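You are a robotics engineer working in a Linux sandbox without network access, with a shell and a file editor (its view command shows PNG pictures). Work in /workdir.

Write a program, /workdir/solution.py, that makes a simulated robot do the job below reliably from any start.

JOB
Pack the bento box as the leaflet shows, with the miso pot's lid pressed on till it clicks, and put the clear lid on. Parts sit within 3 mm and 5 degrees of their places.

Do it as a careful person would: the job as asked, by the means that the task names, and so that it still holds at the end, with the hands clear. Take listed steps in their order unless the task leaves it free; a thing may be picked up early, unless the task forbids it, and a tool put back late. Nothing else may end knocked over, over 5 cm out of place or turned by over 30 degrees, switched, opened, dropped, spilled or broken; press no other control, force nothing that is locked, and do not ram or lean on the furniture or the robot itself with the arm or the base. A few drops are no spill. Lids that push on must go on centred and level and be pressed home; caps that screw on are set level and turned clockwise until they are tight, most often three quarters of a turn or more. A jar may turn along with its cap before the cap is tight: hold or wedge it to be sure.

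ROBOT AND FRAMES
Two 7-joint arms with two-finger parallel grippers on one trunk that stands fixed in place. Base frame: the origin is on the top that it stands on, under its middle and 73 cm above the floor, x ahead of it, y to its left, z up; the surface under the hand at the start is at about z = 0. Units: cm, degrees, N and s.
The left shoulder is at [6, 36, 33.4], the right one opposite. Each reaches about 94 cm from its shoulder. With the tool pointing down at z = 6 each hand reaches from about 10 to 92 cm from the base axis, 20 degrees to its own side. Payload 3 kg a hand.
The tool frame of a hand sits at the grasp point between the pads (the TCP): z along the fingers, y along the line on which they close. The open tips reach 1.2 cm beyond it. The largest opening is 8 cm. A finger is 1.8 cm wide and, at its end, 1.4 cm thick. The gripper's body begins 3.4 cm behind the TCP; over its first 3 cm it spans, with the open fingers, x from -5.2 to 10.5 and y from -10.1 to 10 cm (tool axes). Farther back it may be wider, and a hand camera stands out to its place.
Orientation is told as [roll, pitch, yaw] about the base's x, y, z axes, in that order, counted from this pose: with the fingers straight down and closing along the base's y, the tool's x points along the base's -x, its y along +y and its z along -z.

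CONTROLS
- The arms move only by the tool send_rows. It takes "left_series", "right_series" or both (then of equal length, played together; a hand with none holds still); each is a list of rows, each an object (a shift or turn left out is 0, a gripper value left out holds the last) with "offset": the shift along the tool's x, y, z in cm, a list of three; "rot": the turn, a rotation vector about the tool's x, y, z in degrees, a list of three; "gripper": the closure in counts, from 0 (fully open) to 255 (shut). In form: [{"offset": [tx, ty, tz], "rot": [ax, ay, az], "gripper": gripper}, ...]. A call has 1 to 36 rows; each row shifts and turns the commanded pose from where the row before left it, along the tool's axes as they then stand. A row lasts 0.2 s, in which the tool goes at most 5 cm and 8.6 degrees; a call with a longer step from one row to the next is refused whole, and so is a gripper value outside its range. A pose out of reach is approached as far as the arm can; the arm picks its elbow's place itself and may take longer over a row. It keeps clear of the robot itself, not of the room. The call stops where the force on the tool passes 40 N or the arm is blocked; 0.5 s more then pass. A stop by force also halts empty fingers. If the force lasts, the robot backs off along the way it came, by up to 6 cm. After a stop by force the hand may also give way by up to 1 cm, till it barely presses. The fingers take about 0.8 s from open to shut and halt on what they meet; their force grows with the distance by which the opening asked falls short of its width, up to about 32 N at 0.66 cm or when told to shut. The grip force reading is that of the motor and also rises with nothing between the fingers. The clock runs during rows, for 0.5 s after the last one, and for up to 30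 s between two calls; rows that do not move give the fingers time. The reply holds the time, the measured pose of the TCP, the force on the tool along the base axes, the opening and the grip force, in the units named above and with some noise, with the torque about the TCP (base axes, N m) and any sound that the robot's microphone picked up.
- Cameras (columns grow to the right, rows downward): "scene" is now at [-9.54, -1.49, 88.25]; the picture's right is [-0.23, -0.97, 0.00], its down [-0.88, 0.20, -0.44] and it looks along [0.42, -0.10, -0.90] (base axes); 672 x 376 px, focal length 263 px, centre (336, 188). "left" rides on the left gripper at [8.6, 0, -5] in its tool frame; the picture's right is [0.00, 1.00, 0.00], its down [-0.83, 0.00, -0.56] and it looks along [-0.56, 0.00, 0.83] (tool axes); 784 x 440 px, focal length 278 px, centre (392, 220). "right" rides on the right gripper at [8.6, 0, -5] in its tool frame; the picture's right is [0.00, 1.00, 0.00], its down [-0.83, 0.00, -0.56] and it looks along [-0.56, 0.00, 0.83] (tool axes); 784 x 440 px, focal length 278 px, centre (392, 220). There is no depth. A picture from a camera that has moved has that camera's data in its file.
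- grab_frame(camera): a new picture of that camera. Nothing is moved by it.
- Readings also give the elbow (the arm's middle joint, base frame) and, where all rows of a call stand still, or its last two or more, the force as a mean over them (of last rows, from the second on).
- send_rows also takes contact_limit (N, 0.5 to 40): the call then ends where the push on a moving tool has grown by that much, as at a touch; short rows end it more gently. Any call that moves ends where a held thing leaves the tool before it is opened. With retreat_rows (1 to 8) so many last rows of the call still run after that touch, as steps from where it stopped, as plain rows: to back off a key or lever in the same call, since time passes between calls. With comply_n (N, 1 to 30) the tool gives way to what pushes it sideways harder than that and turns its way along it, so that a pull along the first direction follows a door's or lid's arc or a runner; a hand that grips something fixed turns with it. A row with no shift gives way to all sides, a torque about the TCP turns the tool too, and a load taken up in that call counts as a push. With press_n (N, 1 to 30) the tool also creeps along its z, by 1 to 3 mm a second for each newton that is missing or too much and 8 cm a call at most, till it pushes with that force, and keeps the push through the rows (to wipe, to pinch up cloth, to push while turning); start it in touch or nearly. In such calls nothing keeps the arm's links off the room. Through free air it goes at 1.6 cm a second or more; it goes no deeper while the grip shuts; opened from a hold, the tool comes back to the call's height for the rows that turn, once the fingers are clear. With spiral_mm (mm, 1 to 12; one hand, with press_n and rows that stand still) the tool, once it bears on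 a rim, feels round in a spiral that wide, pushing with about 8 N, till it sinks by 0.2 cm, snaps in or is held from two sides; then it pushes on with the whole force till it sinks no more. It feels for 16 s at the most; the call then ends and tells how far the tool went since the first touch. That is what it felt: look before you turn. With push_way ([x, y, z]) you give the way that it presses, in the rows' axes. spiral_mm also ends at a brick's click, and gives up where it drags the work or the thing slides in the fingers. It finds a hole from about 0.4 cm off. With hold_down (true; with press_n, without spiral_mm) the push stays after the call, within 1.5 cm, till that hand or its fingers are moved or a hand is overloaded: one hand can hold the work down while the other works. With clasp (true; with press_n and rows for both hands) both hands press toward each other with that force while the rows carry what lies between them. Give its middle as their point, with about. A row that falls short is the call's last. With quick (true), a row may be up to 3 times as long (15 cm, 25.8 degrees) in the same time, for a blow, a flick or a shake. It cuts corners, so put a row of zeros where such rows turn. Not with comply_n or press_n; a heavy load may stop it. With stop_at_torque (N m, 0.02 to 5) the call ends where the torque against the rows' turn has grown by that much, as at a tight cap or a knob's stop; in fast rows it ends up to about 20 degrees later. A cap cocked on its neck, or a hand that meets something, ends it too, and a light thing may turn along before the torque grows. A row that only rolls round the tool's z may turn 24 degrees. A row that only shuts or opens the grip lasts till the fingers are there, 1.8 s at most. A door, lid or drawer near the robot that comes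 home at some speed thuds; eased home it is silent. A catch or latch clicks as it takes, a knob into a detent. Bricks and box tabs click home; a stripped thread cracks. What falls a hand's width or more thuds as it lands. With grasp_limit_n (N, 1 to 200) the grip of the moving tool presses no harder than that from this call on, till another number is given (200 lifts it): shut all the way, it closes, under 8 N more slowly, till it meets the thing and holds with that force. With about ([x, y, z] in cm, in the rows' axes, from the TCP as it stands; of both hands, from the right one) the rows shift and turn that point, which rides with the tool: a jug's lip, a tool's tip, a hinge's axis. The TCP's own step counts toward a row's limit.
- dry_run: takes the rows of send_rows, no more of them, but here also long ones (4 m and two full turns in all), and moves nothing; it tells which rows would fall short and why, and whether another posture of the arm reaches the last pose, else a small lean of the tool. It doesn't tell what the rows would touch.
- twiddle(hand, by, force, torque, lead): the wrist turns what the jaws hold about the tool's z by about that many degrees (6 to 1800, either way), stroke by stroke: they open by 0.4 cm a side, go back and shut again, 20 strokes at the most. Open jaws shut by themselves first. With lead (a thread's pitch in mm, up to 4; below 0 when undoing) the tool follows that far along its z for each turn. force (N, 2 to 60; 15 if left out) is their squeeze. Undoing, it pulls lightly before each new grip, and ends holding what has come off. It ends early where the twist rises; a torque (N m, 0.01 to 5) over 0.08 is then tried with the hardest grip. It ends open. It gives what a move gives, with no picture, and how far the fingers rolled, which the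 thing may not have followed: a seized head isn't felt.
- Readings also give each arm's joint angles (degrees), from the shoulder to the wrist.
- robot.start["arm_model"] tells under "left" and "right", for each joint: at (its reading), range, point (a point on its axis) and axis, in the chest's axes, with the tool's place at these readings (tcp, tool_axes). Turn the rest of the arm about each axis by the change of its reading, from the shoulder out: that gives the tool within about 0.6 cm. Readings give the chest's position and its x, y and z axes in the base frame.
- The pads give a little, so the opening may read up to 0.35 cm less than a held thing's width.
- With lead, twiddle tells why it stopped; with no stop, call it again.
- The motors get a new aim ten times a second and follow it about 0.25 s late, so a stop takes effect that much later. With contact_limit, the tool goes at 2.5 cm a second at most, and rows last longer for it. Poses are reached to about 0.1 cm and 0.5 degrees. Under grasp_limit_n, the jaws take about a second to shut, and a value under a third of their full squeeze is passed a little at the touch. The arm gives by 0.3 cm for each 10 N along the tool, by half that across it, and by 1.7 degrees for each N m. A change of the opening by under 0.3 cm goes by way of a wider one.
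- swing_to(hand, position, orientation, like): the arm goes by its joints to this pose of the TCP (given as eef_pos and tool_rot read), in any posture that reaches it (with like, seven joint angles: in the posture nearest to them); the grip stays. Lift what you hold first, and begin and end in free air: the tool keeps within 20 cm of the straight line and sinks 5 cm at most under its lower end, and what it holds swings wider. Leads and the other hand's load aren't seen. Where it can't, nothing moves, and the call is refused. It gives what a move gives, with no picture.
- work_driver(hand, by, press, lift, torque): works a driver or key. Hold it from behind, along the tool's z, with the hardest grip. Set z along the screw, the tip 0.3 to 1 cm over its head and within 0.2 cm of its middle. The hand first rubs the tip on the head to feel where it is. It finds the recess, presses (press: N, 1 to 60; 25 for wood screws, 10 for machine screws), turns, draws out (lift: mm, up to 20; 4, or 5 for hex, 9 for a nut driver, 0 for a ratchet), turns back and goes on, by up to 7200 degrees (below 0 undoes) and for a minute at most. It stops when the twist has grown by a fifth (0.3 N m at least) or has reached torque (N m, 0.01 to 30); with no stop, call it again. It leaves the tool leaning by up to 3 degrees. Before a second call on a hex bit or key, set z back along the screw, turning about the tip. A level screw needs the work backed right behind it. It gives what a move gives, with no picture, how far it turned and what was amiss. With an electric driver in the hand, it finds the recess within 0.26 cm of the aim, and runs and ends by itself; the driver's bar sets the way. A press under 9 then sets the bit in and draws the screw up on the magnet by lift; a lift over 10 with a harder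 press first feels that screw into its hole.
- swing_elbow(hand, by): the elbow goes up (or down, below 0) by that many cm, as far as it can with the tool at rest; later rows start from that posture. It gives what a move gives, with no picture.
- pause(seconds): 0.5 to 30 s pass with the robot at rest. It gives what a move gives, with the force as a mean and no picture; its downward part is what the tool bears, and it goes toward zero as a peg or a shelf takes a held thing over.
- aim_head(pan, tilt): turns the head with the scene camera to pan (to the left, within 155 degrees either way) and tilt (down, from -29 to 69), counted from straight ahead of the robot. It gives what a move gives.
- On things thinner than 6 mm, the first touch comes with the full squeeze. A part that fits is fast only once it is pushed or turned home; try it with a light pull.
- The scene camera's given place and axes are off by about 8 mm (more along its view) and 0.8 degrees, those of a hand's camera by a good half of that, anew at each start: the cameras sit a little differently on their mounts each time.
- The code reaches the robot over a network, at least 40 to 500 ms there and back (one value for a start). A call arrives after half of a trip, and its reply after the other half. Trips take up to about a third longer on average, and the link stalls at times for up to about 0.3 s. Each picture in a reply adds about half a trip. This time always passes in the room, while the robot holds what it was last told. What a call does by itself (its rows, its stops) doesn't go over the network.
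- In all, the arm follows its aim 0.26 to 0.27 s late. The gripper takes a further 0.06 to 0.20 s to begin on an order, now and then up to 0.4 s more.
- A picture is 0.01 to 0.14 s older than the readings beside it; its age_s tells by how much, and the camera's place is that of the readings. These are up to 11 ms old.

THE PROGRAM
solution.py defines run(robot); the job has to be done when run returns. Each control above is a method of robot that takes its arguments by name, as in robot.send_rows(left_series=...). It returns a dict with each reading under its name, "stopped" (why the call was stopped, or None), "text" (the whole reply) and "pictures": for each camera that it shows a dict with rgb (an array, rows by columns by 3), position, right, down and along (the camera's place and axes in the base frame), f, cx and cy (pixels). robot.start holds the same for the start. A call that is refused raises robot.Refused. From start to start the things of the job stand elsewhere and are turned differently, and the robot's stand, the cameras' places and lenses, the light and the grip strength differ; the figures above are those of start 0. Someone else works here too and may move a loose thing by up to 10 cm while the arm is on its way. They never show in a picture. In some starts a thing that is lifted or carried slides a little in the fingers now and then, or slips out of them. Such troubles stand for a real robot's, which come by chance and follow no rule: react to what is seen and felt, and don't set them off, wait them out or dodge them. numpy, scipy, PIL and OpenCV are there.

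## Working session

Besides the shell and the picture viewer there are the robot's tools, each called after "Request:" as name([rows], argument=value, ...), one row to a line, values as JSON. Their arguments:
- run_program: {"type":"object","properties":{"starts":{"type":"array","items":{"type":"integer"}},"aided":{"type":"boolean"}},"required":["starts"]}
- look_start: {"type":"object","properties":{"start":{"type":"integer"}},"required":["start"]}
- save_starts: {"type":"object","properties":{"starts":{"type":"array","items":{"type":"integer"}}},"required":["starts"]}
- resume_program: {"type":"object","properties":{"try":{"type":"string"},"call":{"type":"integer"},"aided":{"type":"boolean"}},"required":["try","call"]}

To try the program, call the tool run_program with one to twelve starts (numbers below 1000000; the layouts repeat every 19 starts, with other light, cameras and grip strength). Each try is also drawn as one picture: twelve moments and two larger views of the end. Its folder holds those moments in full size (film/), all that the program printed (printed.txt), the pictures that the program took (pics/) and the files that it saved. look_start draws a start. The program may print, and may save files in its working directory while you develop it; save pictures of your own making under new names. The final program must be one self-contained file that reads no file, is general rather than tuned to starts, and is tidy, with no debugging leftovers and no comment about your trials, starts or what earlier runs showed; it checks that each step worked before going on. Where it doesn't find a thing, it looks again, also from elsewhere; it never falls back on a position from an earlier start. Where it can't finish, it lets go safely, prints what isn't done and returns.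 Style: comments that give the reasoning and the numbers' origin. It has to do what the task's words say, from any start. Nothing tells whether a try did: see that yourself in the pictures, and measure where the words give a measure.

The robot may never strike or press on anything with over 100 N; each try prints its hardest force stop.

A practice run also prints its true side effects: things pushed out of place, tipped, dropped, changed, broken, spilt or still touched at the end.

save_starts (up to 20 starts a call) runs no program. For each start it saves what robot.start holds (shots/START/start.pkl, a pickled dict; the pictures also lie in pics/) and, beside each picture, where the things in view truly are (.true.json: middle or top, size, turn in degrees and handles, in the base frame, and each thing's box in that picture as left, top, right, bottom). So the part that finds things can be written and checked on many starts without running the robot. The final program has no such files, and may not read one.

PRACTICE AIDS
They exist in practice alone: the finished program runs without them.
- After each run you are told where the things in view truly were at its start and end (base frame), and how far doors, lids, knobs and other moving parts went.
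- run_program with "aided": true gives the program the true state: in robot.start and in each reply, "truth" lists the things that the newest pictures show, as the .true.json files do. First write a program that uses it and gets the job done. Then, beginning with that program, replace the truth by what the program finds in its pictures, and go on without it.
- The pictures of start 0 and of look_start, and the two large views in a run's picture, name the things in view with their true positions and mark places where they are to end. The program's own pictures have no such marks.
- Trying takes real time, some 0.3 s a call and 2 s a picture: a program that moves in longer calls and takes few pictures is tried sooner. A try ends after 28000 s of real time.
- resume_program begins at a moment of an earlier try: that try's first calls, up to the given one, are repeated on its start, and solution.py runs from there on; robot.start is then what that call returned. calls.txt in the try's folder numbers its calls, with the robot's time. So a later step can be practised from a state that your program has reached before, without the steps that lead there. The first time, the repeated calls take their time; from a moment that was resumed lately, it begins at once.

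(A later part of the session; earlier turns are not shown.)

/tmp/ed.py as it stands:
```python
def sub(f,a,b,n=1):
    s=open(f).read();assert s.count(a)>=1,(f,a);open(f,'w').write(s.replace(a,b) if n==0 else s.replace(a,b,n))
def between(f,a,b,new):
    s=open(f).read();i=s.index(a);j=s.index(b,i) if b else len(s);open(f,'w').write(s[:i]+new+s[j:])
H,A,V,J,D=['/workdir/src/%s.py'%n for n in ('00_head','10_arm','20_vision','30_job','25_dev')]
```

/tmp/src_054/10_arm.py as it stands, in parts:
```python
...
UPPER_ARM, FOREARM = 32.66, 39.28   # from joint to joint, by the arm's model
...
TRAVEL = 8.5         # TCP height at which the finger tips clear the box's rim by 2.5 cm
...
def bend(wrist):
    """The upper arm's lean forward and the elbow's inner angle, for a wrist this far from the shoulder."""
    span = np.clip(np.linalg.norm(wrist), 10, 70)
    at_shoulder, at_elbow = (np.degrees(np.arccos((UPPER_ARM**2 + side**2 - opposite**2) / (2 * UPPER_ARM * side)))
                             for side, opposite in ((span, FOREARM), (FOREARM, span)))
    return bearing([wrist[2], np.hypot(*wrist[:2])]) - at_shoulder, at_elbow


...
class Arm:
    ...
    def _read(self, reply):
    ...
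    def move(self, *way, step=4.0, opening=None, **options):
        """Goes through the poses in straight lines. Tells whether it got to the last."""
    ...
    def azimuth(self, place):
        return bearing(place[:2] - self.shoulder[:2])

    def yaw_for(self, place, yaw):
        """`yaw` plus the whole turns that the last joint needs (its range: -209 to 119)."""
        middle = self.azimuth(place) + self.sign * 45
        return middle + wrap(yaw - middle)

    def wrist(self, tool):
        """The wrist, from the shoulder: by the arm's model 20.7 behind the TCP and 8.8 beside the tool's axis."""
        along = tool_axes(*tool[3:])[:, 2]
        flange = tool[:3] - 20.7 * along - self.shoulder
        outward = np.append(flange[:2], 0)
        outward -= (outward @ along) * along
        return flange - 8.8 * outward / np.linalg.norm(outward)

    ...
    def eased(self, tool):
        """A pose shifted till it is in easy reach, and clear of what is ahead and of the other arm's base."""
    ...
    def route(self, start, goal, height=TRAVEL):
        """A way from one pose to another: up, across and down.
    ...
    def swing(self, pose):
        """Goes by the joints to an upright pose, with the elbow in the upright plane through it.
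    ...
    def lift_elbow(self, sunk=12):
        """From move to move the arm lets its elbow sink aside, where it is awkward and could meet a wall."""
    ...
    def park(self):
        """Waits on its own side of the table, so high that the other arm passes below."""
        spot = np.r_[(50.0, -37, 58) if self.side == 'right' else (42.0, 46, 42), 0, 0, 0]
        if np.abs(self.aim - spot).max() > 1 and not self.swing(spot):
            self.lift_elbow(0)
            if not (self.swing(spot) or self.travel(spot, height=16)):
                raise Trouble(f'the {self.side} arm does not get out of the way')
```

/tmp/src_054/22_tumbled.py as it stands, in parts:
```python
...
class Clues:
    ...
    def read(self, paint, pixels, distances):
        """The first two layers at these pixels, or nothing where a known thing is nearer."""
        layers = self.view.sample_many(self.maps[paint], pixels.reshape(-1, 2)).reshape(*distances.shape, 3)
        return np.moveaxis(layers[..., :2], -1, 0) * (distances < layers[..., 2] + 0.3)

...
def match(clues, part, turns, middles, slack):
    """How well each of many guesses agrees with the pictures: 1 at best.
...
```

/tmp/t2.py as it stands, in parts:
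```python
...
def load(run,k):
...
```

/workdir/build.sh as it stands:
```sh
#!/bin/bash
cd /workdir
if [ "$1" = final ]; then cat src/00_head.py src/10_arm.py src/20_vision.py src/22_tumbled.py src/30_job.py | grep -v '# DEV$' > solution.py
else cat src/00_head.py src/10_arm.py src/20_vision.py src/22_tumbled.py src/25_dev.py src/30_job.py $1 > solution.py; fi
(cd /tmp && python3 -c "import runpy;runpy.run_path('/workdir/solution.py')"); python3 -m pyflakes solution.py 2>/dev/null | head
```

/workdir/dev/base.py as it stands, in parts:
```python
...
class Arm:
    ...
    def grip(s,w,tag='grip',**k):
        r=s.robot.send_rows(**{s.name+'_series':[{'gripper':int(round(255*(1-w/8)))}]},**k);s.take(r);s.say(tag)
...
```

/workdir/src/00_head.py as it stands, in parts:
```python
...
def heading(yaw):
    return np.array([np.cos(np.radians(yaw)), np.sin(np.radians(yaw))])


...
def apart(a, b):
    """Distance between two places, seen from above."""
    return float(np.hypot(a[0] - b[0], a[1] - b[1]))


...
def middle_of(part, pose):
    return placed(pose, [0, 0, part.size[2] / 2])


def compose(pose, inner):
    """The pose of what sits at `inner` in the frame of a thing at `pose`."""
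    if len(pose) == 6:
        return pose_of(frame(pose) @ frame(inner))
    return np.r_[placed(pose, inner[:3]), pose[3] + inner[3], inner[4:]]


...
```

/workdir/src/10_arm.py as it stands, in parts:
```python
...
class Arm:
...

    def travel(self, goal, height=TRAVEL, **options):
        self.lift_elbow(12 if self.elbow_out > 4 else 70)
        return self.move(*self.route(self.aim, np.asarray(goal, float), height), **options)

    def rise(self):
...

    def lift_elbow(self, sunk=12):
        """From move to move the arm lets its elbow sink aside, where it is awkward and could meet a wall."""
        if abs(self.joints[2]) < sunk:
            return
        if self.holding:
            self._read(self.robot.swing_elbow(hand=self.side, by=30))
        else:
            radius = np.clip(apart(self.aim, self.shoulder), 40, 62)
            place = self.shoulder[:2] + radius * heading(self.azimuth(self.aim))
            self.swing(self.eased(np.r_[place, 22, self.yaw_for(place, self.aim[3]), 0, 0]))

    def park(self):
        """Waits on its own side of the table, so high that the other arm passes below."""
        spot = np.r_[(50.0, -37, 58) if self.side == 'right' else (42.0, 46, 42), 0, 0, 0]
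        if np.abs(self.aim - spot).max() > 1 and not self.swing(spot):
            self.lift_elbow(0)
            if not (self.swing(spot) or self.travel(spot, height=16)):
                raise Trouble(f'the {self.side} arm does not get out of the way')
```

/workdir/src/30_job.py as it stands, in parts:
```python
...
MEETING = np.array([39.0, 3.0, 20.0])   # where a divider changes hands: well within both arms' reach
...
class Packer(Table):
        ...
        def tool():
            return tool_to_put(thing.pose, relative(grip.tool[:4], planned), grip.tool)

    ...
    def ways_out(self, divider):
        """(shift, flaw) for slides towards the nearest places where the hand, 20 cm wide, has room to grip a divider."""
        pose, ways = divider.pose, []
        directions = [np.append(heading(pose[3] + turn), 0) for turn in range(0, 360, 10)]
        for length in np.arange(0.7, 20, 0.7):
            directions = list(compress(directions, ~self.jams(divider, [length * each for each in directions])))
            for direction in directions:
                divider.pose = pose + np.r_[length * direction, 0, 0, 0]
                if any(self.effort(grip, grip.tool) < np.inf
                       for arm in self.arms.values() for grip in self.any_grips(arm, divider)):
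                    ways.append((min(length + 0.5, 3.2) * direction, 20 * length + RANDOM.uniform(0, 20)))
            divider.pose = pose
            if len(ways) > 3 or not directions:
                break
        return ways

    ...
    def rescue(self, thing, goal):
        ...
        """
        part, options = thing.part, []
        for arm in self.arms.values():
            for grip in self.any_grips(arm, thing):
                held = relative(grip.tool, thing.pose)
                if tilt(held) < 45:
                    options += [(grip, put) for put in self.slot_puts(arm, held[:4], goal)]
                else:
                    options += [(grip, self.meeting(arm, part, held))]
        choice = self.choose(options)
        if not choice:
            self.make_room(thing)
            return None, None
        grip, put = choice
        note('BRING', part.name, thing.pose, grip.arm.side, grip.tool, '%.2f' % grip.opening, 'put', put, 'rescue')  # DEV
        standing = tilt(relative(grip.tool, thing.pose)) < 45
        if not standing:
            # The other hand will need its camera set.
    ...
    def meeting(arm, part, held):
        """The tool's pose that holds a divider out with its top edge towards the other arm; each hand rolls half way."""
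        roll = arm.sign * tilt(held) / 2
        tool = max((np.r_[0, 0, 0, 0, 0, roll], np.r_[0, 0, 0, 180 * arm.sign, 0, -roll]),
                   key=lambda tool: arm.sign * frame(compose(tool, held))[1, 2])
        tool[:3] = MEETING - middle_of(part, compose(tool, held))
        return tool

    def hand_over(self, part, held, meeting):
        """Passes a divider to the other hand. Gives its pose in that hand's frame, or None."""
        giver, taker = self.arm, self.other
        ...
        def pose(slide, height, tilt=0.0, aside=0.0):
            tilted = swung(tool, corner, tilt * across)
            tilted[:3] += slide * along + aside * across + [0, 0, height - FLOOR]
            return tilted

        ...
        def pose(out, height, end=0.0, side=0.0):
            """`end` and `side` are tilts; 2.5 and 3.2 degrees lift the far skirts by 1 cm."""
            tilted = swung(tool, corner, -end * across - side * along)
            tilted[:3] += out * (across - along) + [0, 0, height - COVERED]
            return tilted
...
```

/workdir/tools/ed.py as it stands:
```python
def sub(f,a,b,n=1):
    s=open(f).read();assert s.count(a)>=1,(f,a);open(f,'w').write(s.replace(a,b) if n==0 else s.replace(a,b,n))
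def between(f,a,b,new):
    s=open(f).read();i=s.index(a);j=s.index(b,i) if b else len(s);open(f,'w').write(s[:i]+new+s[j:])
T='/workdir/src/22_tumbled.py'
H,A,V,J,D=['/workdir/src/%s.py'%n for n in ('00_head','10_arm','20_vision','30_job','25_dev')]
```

View /workdir/runs/055_start105/film.png

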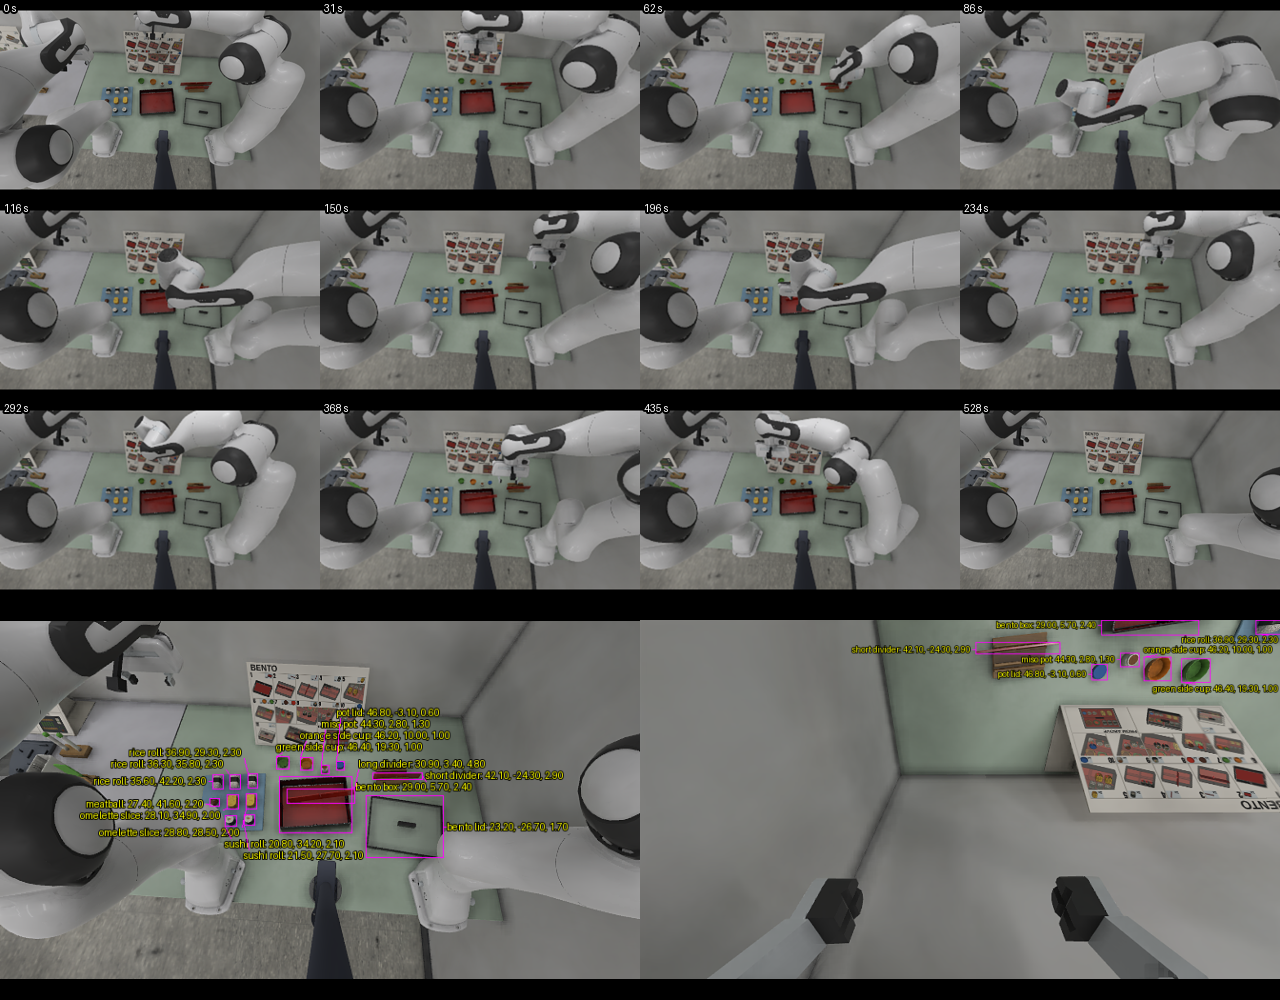

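```bash
cd /workdir; cat > /tmp/el.py <<'EOF'
import re,glob,numpy as np
np.set_printoptions(suppress=True,precision=1,linewidth=200)
def out(J):
    a,b,c=np.radians(J[:3]);return -(31.6*np.sin(b)*np.sin(a)+8.25*(np.cos(c)*np.cos(b)*np.sin(a)+np.sin(c)*np.cos(a)))
R=[]
for f in sorted(glob.glob('/workdir/runs/04[4-9]*/trace.txt')+glob.glob('/workdir/runs/05*/trace.txt')):
    last={}
    for l in open(f):
        m=re.match(r'(\d+) t\d+ (\S+) (\w) (\S*) n(\d+) at \[(.*?)\].* o([\d.]+) F .*? J \[(.*?)\](.*)',l)
        if not m: continue
        J=np.array(m[8].split(),float);at=np.array(m[6].split(),float);s=m[3]
        if s in last and m[2]=='send_' and m[4].endswith('travel'): R.append((f.split('/')[-2],int(m[1]),s,m[4],last[s][0],J,last[s][1],at,'leant' in m[9]))
        last[s]=(J,at)
import pickle;pickle.dump(R,open('/tmp/el.pkl','wb'))
print(len(R),len({r[0] for r in R}))
O=np.array([out(r[5]) for r in R]);J3=np.array([r[4][2] for r in R]);S=np.array([r[2]=='r' for r in R])
for lo,hi in ((-200,-45),(-45,-30),(-30,-20),(-20,-12),(-12,0),(0,12),(12,25),(25,45),(45,200)):
    k=(J3>lo)&(J3<=hi)&S;print(lo,hi,k.sum(),[(O[k]>t).sum() for t in (4,6,8,10,12)])
for r in R:
    if r[8] or r[2]=='r' and out(r[5])>7.5: print(r[0],r[1],r[3],r[4][:4],r[5][:4],'%.1f %.1f'%(out(r[4]),out(r[5])),r[7],r[8])
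EOF
python3 /tmp/el.py | cut -c1-220 | head -70; sed -n '/^17[6-9] /,/^183 /p' runs/055_start102/trace.txt | cut -c1-330
```

```text
10490 62
-200 -45 13 [np.int64(2), np.int64(2), np.int64(2), np.int64(2), np.int64(1)]
-45 -30 34 [np.int64(1), np.int64(1), np.int64(0), np.int64(0), np.int64(0)]
-30 -20 128 [np.int64(2), np.int64(0), np.int64(0), np.int64(0), np.int64(0)]
-20 -12 231 [np.int64(3), np.int64(3), np.int64(1), np.int64(1), np.int64(0)]
-12 0 2274 [np.int64(9), np.int64(5), np.int64(3), np.int64(2), np.int64(0)]
0 12 3217 [np.int64(22), np.int64(9), np.int64(4), np.int64(1), np.int64(0)]
12 25 1493 [np.int64(33), np.int64(5), np.int64(1), np.int64(0), np.int64(0)]
25 45 653 [np.int64(1), np.int64(0), np.int64(0), np.int64(0), np.int64(0)]
45 200 184 [np.int64(1), np.int64(1), np.int64(1), np.int64(1), np.int64(1)]
044_start22 314 bring/carry/travel [15. 82. 79. 99.] [-53.  73.  82. 159.] -16.0 19.5 [27.2 -9.7  8.4 94.6  0.2  0. ] False
049_start129 81 look_round/look_from/travel [ 55.  -7.   9. 141.] [ 39. -32. -25. 158.] -4.2 9.3 [ 40.1 -28.3  26.2  88.    5.1   0. ] False
049_start131 435 look_down_on/look_from/travel [143.  32. -64. 149.] [110. -43. -90. 148.] -17.8 17.4 [ 35.1 -15.3  16.9 -20.7  34.1   0.3] False
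050_start129 161 look_round/look_from/travel [ 65.  -7.  -9. 141.] [ 47. -25. -38. 150.] -3.3 8.9 [ 45.6 -31.1  26.   87.9   4.7  -0.1] False
055_start102 139 look_round/look_from/travel [ 58. -14.   1. 148.] [ 38. -36. -33. 159.] -0.4 11.5 [ 40.2 -33.7  26.1  85.7   4.8   0.1] False
055_start103 77 look_round/look_from/travel [ 44.  20. -16. 105.] [ 31. -46. -21. 166.] -11.0 11.5 [ 33.5 -30.5  26.3  17.3   4.7  -0.2] False
055_start105 102 find/look_from/travel [ 55.  16. -39. 116.] [ 51. -20. -42. 150.] -9.2 7.4 [ 34.2 -30.3  22.6   0.1  34.   -0.4] True
055_start107 170 look_round/look_from/travel [ 59. -20.  -5. 155.] [ 44. -27. -43. 151.] 3.0 10.3 [ 45.7 -35.9  25.9  94.6   4.7   0. ] False
055_start108 79 look_round/look_from/travel [ 78. -21.   5. 151.] [ 56. -24. -34. 154.] 3.4 8.1 [ 30.4 -22.2  23.4   0.1  32.4   0.1] False
055_start108 197 look_round/look_from/travel [ 69. -18.  -8. 153.] [ 50. -30. -42. 153.] 2.3 11.6 [ 44.1 -31.6  26.1  97.5   5.1  -0.2] False
055_start109 55 look_round/look_from/travel [ 57. -11.  13. 145.] [ 38. -33. -20. 160.] -2.6 8.8 [ 38.6 -26.3  26.   94.8   4.7  -0.1] False
055_start110 169 look_round/look_from/travel [152. -20. -58. 145.] [122. -39. -64. 145.] -3.0 10.6 [ 30.7  -2.7  26.4 135.3   4.8   0.1] False
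055_start135 45 look_round/look_from/travel [ 53.  -7.   7. 140.] [ 35. -29. -24. 156.] -4.0 7.8 [ 41.6 -29.8  26.1  85.3   4.9  -0.2] False
055_start135 74 look_round/look_from/travel [ 51. -18.  10. 152.] [ 32. -31. -26. 157.] 0.7 8.3 [ 41.7 -33.   26.4  92.3   4.7  -0.2] False
176 t304 send_ l rescue/hand_over/feel_to n6 at [ 38.9   4.   21.   -0.3   0.1 -45.2] e [-0.05  0.1   0.02 -0.03 -0.07 -0.17] o2.42 F [-0.5  0.6 -0.3] J [ 26  -7  13 152  86  35 -36] 
177 t304 send_ l rescue/hand_over/trim n1 at [ 39.    3.9  20.9  -0.2   0.  -44.7] e [ 0.02  0.05 -0.05  0.   -0.1   0.07] o2.42 F [ 0.1 -0.4  0.2] J [ 26  -7  13 152  86  35 -35] 
178 t306 send_ l rescue/hand_over/shut n1 at [ 39.    3.9  20.9  -0.3  -0.1 -44.8] e [ 0.01  0.05 -0.06 -0.1  -0.2  -0.03] o0.35 F [-0.3  0.   0.4] J [ 26  -7  13 152  86  35 -36] 
179 t307 send_ r rescue/hand_over/open_to n1 at [ 32.    2.3  20.7 179.9   0.  -45.2] e [ 0.09  0.09 -0.02 -0.23 -0.07 -0.33] o5.28 F [ 0.8 -0.4  0.9] J [ 144  -25 -113  152  -80  -18  -73] 
180 t310 send_ r bring/rescue/hand_over n6 at [  32.    -2.    25.2 -179.4    0.6  -44.7] e [ 0.08  1.5  -1.19  0.47  0.53  0.17] o5.28 F [ 0.4 -0.3 -1. ] J [111 -50 -85 162 -65  10 -98] the right forearm leant on something, up to 94 N | hardest press of base, trunk or arm so far: 94 N | stopped in row 6 (right hand): the arm wa
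181 t312 swing r hand_over/park/swing n0 at [ 37.5  -4.3  26.6 169.9  -0.7 -41.1] e [  5.47  -2.37   1.38 -10.7   -1.3    3.6 ] o5.28 F [ 0.3  0.4 -0.3] J [104 -46 -79 159 -54  12 -98] the right forearm leant on something, up to 61 N | hardest press of base, trunk or arm so far: 94 N | stopped (right hand): the arm was blocked (
183 t316 swing r hand_over/park/swing n0 at [ 50.  -37.   58.    0.   -0.1  -0.2] e [  12.47  -32.67   31.42 -169.9     0.6    40.9 ] o5.28 F [-0.6  0.2 -0.1] J [ -1 -18   0 101   0  97  -1] hardest press of base, trunk or arm so far: 94 N
```

```bash
cd /workdir; cat > /tmp/el2.py <<'EOF'
import re,glob,numpy as np,pickle,sys
sys.argv=['x'];exec(open('/tmp/t2.py').read().split("if __name__")[0])
np.set_printoptions(suppress=True,precision=1,linewidth=200)
def out(J):
    a,b,c=np.radians(J[:3]);return -(31.6*np.sin(b)*np.sin(a)+8.25*(np.cos(c)*np.cos(b)*np.sin(a)+np.sin(c)*np.cos(a)))
for f in sorted(glob.glob('/workdir/runs/05[045]*/trace.txt')):
    rows=[]
    for l in open(f):
        m=re.match(r'(\d+) t\d+ (\S+) (\w) (\S*) n(\d+) at \[(.*?)\].* o([\d.]+) F .*? J \[(.*?)\](.*)',l)
        if m and 'hand_over' in m[4]:
            J=np.array(m[8].split(),float);at=np.array(m[6].split(),float)
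            if m[4].endswith('open_to'): print(f.split('/')[-2],m[3],at[[0,3]],J,'%.0f'%out(J),end=' -> ');nxt=True;continue
            if 'nxt' in dir() and nxt: print(J[:4],'%.0f'%out(J),'| max before r/l',max([o for s,o in rows if s=='r']).round(),max([o for s,o in rows if s=='l']).round());nxt=False;rows=[];continue
            rows.append((m[3],out(J)))
Rr=pickle.load(open('/tmp/el.pkl','rb'));P=Packer(R);A=P.arms['right']
def pred(J,tool):
    back=-UPPER_ARM*heading(bend(A.wrist(tool))[0]-14.6)[1]
    return back*heading(J[0])[1]-8.25*heading(A.azimuth(tool))[1]
X=np.array([(pred(r[4],r[7]),out(r[5]),'look_round' in r[3] or 'find' in r[3],'carry' in r[3]) for r in Rr if r[2]=='r'])
for t in (1,2,3,4,5):
    k=X[:,0]>t;print(t,'flagged',k.sum(),'of',len(X),'in search',X[k,2].sum(),'carry',X[k,3].sum(),'worst unflagged',np.sort(X[~k,1])[-8:])
EOF
python3 /tmp/el2.py
```

```text
050_start129 r [32.  -0.3] [ 35.  -8.  20. 152. 101.  26. -36.] -4 -> [ 33. -25.  15. 161.] 2 | max before r/l -5.0 -2.0
050_start129 r [ 32.  179.9] [ 132.  -37.  -85.  163.   14.  -12. -157.] 8 -> [ 98. -41. -58. 169.] 16 | max before r/l 8.0 -2.0
054_start135 r [32.  -0.3] [ 36.  -7.  19. 152. 101.  26. -36.] -4 -> [ 33. -25.  15. 161.] 2 | max before r/l -4.0 -2.0
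055_start100 r [32.  0.] [ 38.  -7.  17. 152. 100.  26. -37.] -4 -> [ 35. -25.  13. 161.] 2 | max before r/l -4.0 -2.0
055_start101 r [  32.  -179.9] [ 152.  -20. -121.  150.  -84.  -22.  -66.] 1 -> [114. -13. -89. 147.] 3 | max before r/l 7.0 -2.0
055_start102 r [ 32.  179.9] [ 144.  -25. -113.  152.  -80.  -18.  -73.] 3 -> [111. -50. -85. 162.] 19 | max before r/l 8.0 -2.0
055_start103 r [46.  -0.1] [ 19.   7.  21. 135.  81.  31. -31.] -7 -> [ 15.  -5.  17. 141.] -4 | max before r/l -7.0 -2.0
055_start104 r [32.  0.] [ 35.  -7.  20. 152. 101.  26. -37.] -5 -> [ 32. -25.  16. 161.] 1 | max before r/l -5.0 -2.0
055_start104 r [46.  -0.3] [-10.  12.  51. 135.  76.  25. -29.] -4 -> [-15.  -6.  48. 141.] -5 | max before r/l 3.0 -2.0
055_start107 r [32.  0.] [ 39.  -7.  16. 152. 100.  26. -36.] -4 -> [ 36. -25.  12. 161.] 2 | max before r/l -4.0 -2.0
055_start107 r [  32.1 -180. ] [  2.  12.  29. 149. -83. -33. -62.] -4 -> [-70.  11.  95. 147.] 2 | max before r/l 0.0 -2.0
055_start108 r [46.   0.2] [ 11.   9.  30. 135.  79.  30. -30.] -6 -> [  7.  -5.  26. 141.] -4 | max before r/l -6.0 -2.0
055_start108 r [ 46.  179.9] [ -18.   17.   61.  135.   72.   21. -207.] -3 -> [-27.  -7.  60. 140.] -6 | max before r/l 11.0 -2.0
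055_start109 r [32.  -0.3] [ 30.  -5.  26. 150. 103.  26. -38.] -5 -> [ 28. -23.  20. 160.] -0 | max before r/l -5.0 -2.0
055_start110 r [32.  0.] [ 30.  -5.  25. 150. 102.  26. -38.] -5 -> [ 28. -23.  20. 160.] -0 | max before r/l -5.0 -2.0
055_start135 r [31.9  0.2] [ 35.  -5.  21. 150. 102.  26. -38.] -5 -> [ 32. -22.  17. 160.] 0 | max before r/l -5.0 -2.0
055_start135 r [32.   0.1] [ 28.  -8.  27. 152. 100.  28. -36.] -5 -> [ 26. -26.  21. 161.] 0 | max before r/l 0.0 -2.0
1 flagged 191 of 8227 in search 134.0 carry 0.0 worst unflagged [ 2.5  2.5  2.6  2.6  3.7 10.6 17.4 19.5]
2 flagged 151 of 8227 in search 123.0 carry 0.0 worst unflagged [ 2.7  2.9  3.2  3.3  3.7 10.6 17.4 19.5]
3 flagged 120 of 8227 in search 104.0 carry 0.0 worst unflagged [ 3.6  3.7  3.7  3.9  4.8 10.6 17.4 19.5]
4 flagged 90 of 8227 in search 83.0 carry 0.0 worst unflagged [ 4.3  4.6  4.8  5.   5.2 10.6 17.4 19.5]
5 flagged 74 of 8227 in search 70.0 carry 0.0 worst unflagged [ 4.6  4.8  5.   5.2  6.1 10.6 17.4 19.5]
```

```bash
cd /workdir; sed -n '/^30[3-9] /,/^317 /p' runs/044_start22/trace.txt | cut -c1-200; python3 - <<'EOF'
import pickle,numpy as np
R=pickle.load(open('/tmp/el.pkl','rb'))
for r in R:
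    if r[4][2]>62 and 'carry' in r[3]: print(r[0],r[1],r[2],r[4][:4],r[5][:4],r[6][:4],r[7][:4])
EOF
```

```text
304 t518 send_ r advance/lift_elbow/swing n2 at [26.4 -0.4 15.8 94.1 23.9 -0.1] e [ 0.07 -0.11 -0.18 -0.3  -0.1  -0.1 ] o8.01 F [-0.7  1.2 -0.8] J [ 50   5  15 139 -15  58 -19] 
305 t519 swing r advance/lift_elbow/swing n0 at [26.3 -0.3 22.  94.5  0.1  0.1] e [ -0.03  -0.03   6.     0.1  -23.9    0.1 ] o8.01 F [ 0.6 -0.7  0.5] J [ 59 -13   2 152   1  42 -35] 
306 dry_run right bring/choose/can_follow every row is in reach
307 t523 send_ r sight/hover/travel n12 at [23.9 26.2  7.5 78.3  0.   0.1] e [-0.08 -0.02 -0.06  0.3   0.    0.1 ] o4.49 F [ 0.4 -0.8  0.8] J [ 67  38   8 104  -7  38   0] 
309 t525 send_ r take/close_on/feel_to n5 at [23.9 26.1  5.2 76.4  0.   0.1] e [-0.03 -0.05  0.02  0.32  0.    0.2 ] o4.49 F [-0.4 -0.7 -0.5] J [ 67  40   7 104  -8  36   2] 
310 t529 send_ r take/close_on/feel_to n5 at [23.9 26.2  3.1 76.3  0.  -0.2] e [-0.   -0.01  0.15  0.23  0.    0.  ] o4.49 F [ 0.5  0.3 -0.3] J [  14   99   85   97 -100   86   36] 
311 t530 send_ r take/close_on/trim n1 at [23.9 26.2  3.  76.4  0.  -0.2] e [-0.04  0.    0.12  0.28  0.   -0.13] o4.49 F [ 0.  -0.9  0. ] J [  14   99   85   97 -100   86   36] 
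312 t533 send_ r take/close_on/shut n1 at [23.9 26.2  3.  76.3  0.  -0.2] e [-0.04 -0.01  0.11  0.18  0.   -0.13] o3.08 F [ 0.2  0.4 -0.1] J [ 14  99  85  97 -99  86  36] 
313 t536 send_ r bring/carry/lift n11 at [23.9 26.1  8.3 76.3  0.  -0.2] e [-0.04 -0.09  0.02  0.18  0.   -0.13] o3.08 F [ 0.1 -0.4  0.1] J [ 15  82  79  99 -84  78  37] 
314 t543 send_ r bring/carry/travel n28 at [27.2 -9.7  8.4 94.6  0.2  0. ] e [ 0.13 -0.07  0.14  0.07  0.2   0.  ] o3.08 F [-0.7  1.   0.3] J [-53  73  82 159 -91  72  11] 
316 t546 send_ r put_in/set_down/feel_to n11 at [27.  -9.6  3.2 94.7 -0.4 -0.2] e [ 0.08 -0.    0.07  0.24 -0.2  -0.2 ] o3.08 F [ 0.2 -0.5 -0.4] J [ -48   74   72  156 -101   68   13] 
317 t548 send_ r put_in/set_down/feel_to n2 at [27.1 -9.6  2.8 94.6  0.2 -0.1] e [ 0.11 -0.01  0.05  0.31  0.   -0.3 ] o3.08 F [-0.5 -0.1 -0.5] J [ -48   74   71  156 -101   68   13] 
044_start22 314 r [15. 82. 79. 99.] [-53.  73.  82. 159.] [23.9 26.1  8.3 76.3] [27.2 -9.7  8.4 94.6]
```

```bash
cd /workdir; cat > /tmp/e5.py <<'EOF'
exec(open('/workdir/tools/ed.py').read())
sub(A, """    def travel(self, goal, height=TRAVEL, **options):
        self.lift_elbow(12 if self.elbow_out > 4 else 70)
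        return self.move(*self.route(self.aim, np.asarray(goal, float), height), **options)
""", """    def elbow_swing(self, tool):
        \"\"\"How far the elbow could go out sideways on the way to a pose: in rows, the first joint lags the hand.

        By the arm's model the elbow lies 31.6 along the upper arm, and 8.25 ahead of it.
        \"\"\"
        back = -31.6 * heading(bend(self.wrist(tool))[0] - 14.6)[1]
        return back * heading(self.joints[0])[1] - 8.25 * self.sign * heading(self.azimuth(tool))[1]

    def travel(self, goal, height=TRAVEL, **options):
        if not self.holding and self.elbow_swing(goal) > 3:
            self.lift_elbow(0, goal)
        else:
            self.lift_elbow(12 if self.elbow_out > 4 or self.joints[2] < -35 else 70)
        return self.move(*self.route(self.aim, goal, height), **options)
""", 1)
between(A, "    def lift_elbow(self, sunk=12):", "    def park(self):", '''    def lift_elbow(self, sunk=12, towards=None):
        """From move to move the arm lets its elbow sink aside, where it is awkward and could meet a wall.

        An empty hand swings to a roomy place near where it is, or near where it is bound.
        """
        if abs(self.joints[2]) < sunk:
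            return
        if self.holding:
            self._read(self.robot.swing_elbow(hand=self.side, by=30))
        else:
            near = self.aim if towards is None else towards
            place = self.shoulder[:2] + np.clip(apart(near, self.shoulder), 40, 62) * heading(self.azimuth(near))
            self.swing(self.eased(np.r_[place, 22, self.yaw_for(place, near[3]), 0, 0]))

''')
sub(J, "divider.pose = pose + np.r_[length * direction, 0, 0, 0]", "divider.pose = np.r_[pose[:3] + length * direction, pose[3:]]", 1)
sub(J, """                    options += [(grip, self.meeting(arm, part, held))]
""", """                    # With its camera turned away, the hand can roll only in a contorted posture of the arm.
                    meeting = self.meeting(arm, part, held)
                    options += [(grip._replace(flaw=grip.flaw + 1.5 * abs(meeting[3])), meeting)]
""", 1)
sub(J, """        tool[:3] = MEETING - middle_of(part, compose(tool, held))
        return tool
""", """        tool[:3] = MEETING - middle_of(part, compose(tool, held))
        # Any nearer, the arm would have to fold up and put its elbow out.
        tool[0] = max(tool[0], MEETING[0] - 3)
        return tool
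""", 1)
EOF
python3 /tmp/e5.py; ./build.sh tools/exp_div.py; grep -n 'travel(' src/*.py | cut -c1-150
```

```text
src/10_arm.py:274:    def travel(self, goal, height=TRAVEL, **options):
src/10_arm.py:326:            if not (self.swing(spot) or self.travel(spot, height=16)):
src/30_job.py:158:        if not arm.travel(tool, opening=opening):
src/30_job.py:160:            arm.travel(tool, opening=opening)
src/30_job.py:731:        if self.arm.travel(raised(tool, max(tool[2] + HOVER, 7.2)), opening=grip.opening):
src/30_job.py:857:            if not (arm.travel(raised(tool, height), height, step=1.5) and arm.holding):
src/30_job.py:935:            if not (self.lift(max(height, arm.aim[2] + 3)) and arm.travel(raised(put, height), step=1.5)
src/30_job.py:1050:        if (arm.travel(raised(tool, max(TRAVEL, tool[2] + 2)), opening=0)
src/30_job.py:1214:        arm.travel(raised(tool, TRAVEL + 1), step=3.0)
src/30_job.py:1348:        return tool if self.arm.travel(raised(tool, TRAVEL), opening=opening) else None
```

```bash
cd /workdir; cat > /tmp/v4.py <<'EOF'
import sys,glob,cv2,numpy as np,os
ims=[]
for r,k in (('055_start105',15),('055_start106',15),('055_start110',int(sys.argv[1]))):
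    f=sorted((f for f in glob.glob('/workdir/runs/%s/pics/*.png'%r) if not os.path.basename(f).startswith('000')),key=lambda f:int(os.path.basename(f).split('_')[0]))
    ims.append(np.hstack([cv2.imread(f[k+i])[:330,190:600] for i in range(4)]))
cv2.imwrite('/workdir/view/m.png',np.vstack(ims))
EOF
grep -A8 'INJECT short' runs/055_start110/notes.txt | grep pic; python3 /tmp/v4.py $(grep -A8 'INJECT short' runs/055_start110/notes.txt | grep look_round | head -1 | awk '{print $2}')
```

```text
   [pic 41 call 145 t 247 lost]
   [pic 42 call 148 t 251 locate_box]
   [pic 43 call 150 t 254 locate_box]
   [pic 44 call 152 t 255 locate_box]Traceback (most recent call last):
  File "/tmp/v4.py", line 3, in <module>
    for r,k in (('055_start105',15),('055_start106',15),('055_start110',int(sys.argv[1]))):
                                                                            ~~~~~~~~^^^
IndexError: list index out of range
```

View /workdir/view/m.png

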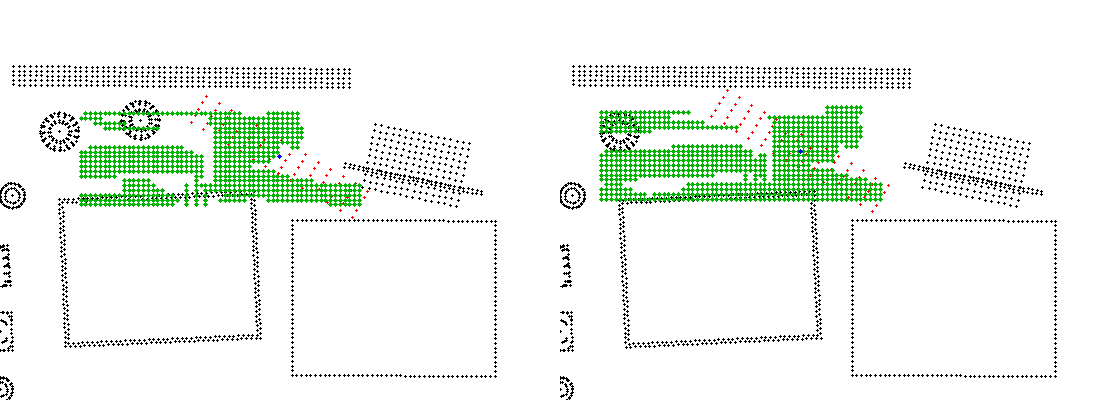

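```bash
cd /workdir && ls && wc -l src/*.py && cat build.sh && ls runs | tail -5
```

```text
build.sh
dev
pics
runs
shots
solution.py
src
src_v1
src_v2
start0
tools
view
   174 src/00_head.py
   327 src/10_arm.py
    27 src/20_truth.py
   450 src/20_vision.py
   289 src/22_tumbled.py
    59 src/25_dev.py
  1550 src/30_job.py
  2876 total
#!/bin/bash
cd /workdir
if [ "$1" = final ]; then cat src/00_head.py src/10_arm.py src/20_vision.py src/22_tumbled.py src/30_job.py | grep -v '# DEV$' > solution.py
else cat src/00_head.py src/10_arm.py src/20_vision.py src/22_tumbled.py src/25_dev.py src/30_job.py $1 > solution.py; fi
(cd /tmp && python3 -c "import runpy;runpy.run_path('/workdir/solution.py')"); python3 -m pyflakes solution.py 2>/dev/null | head
055_start107
055_start108
055_start109
055_start110
055_start135
```

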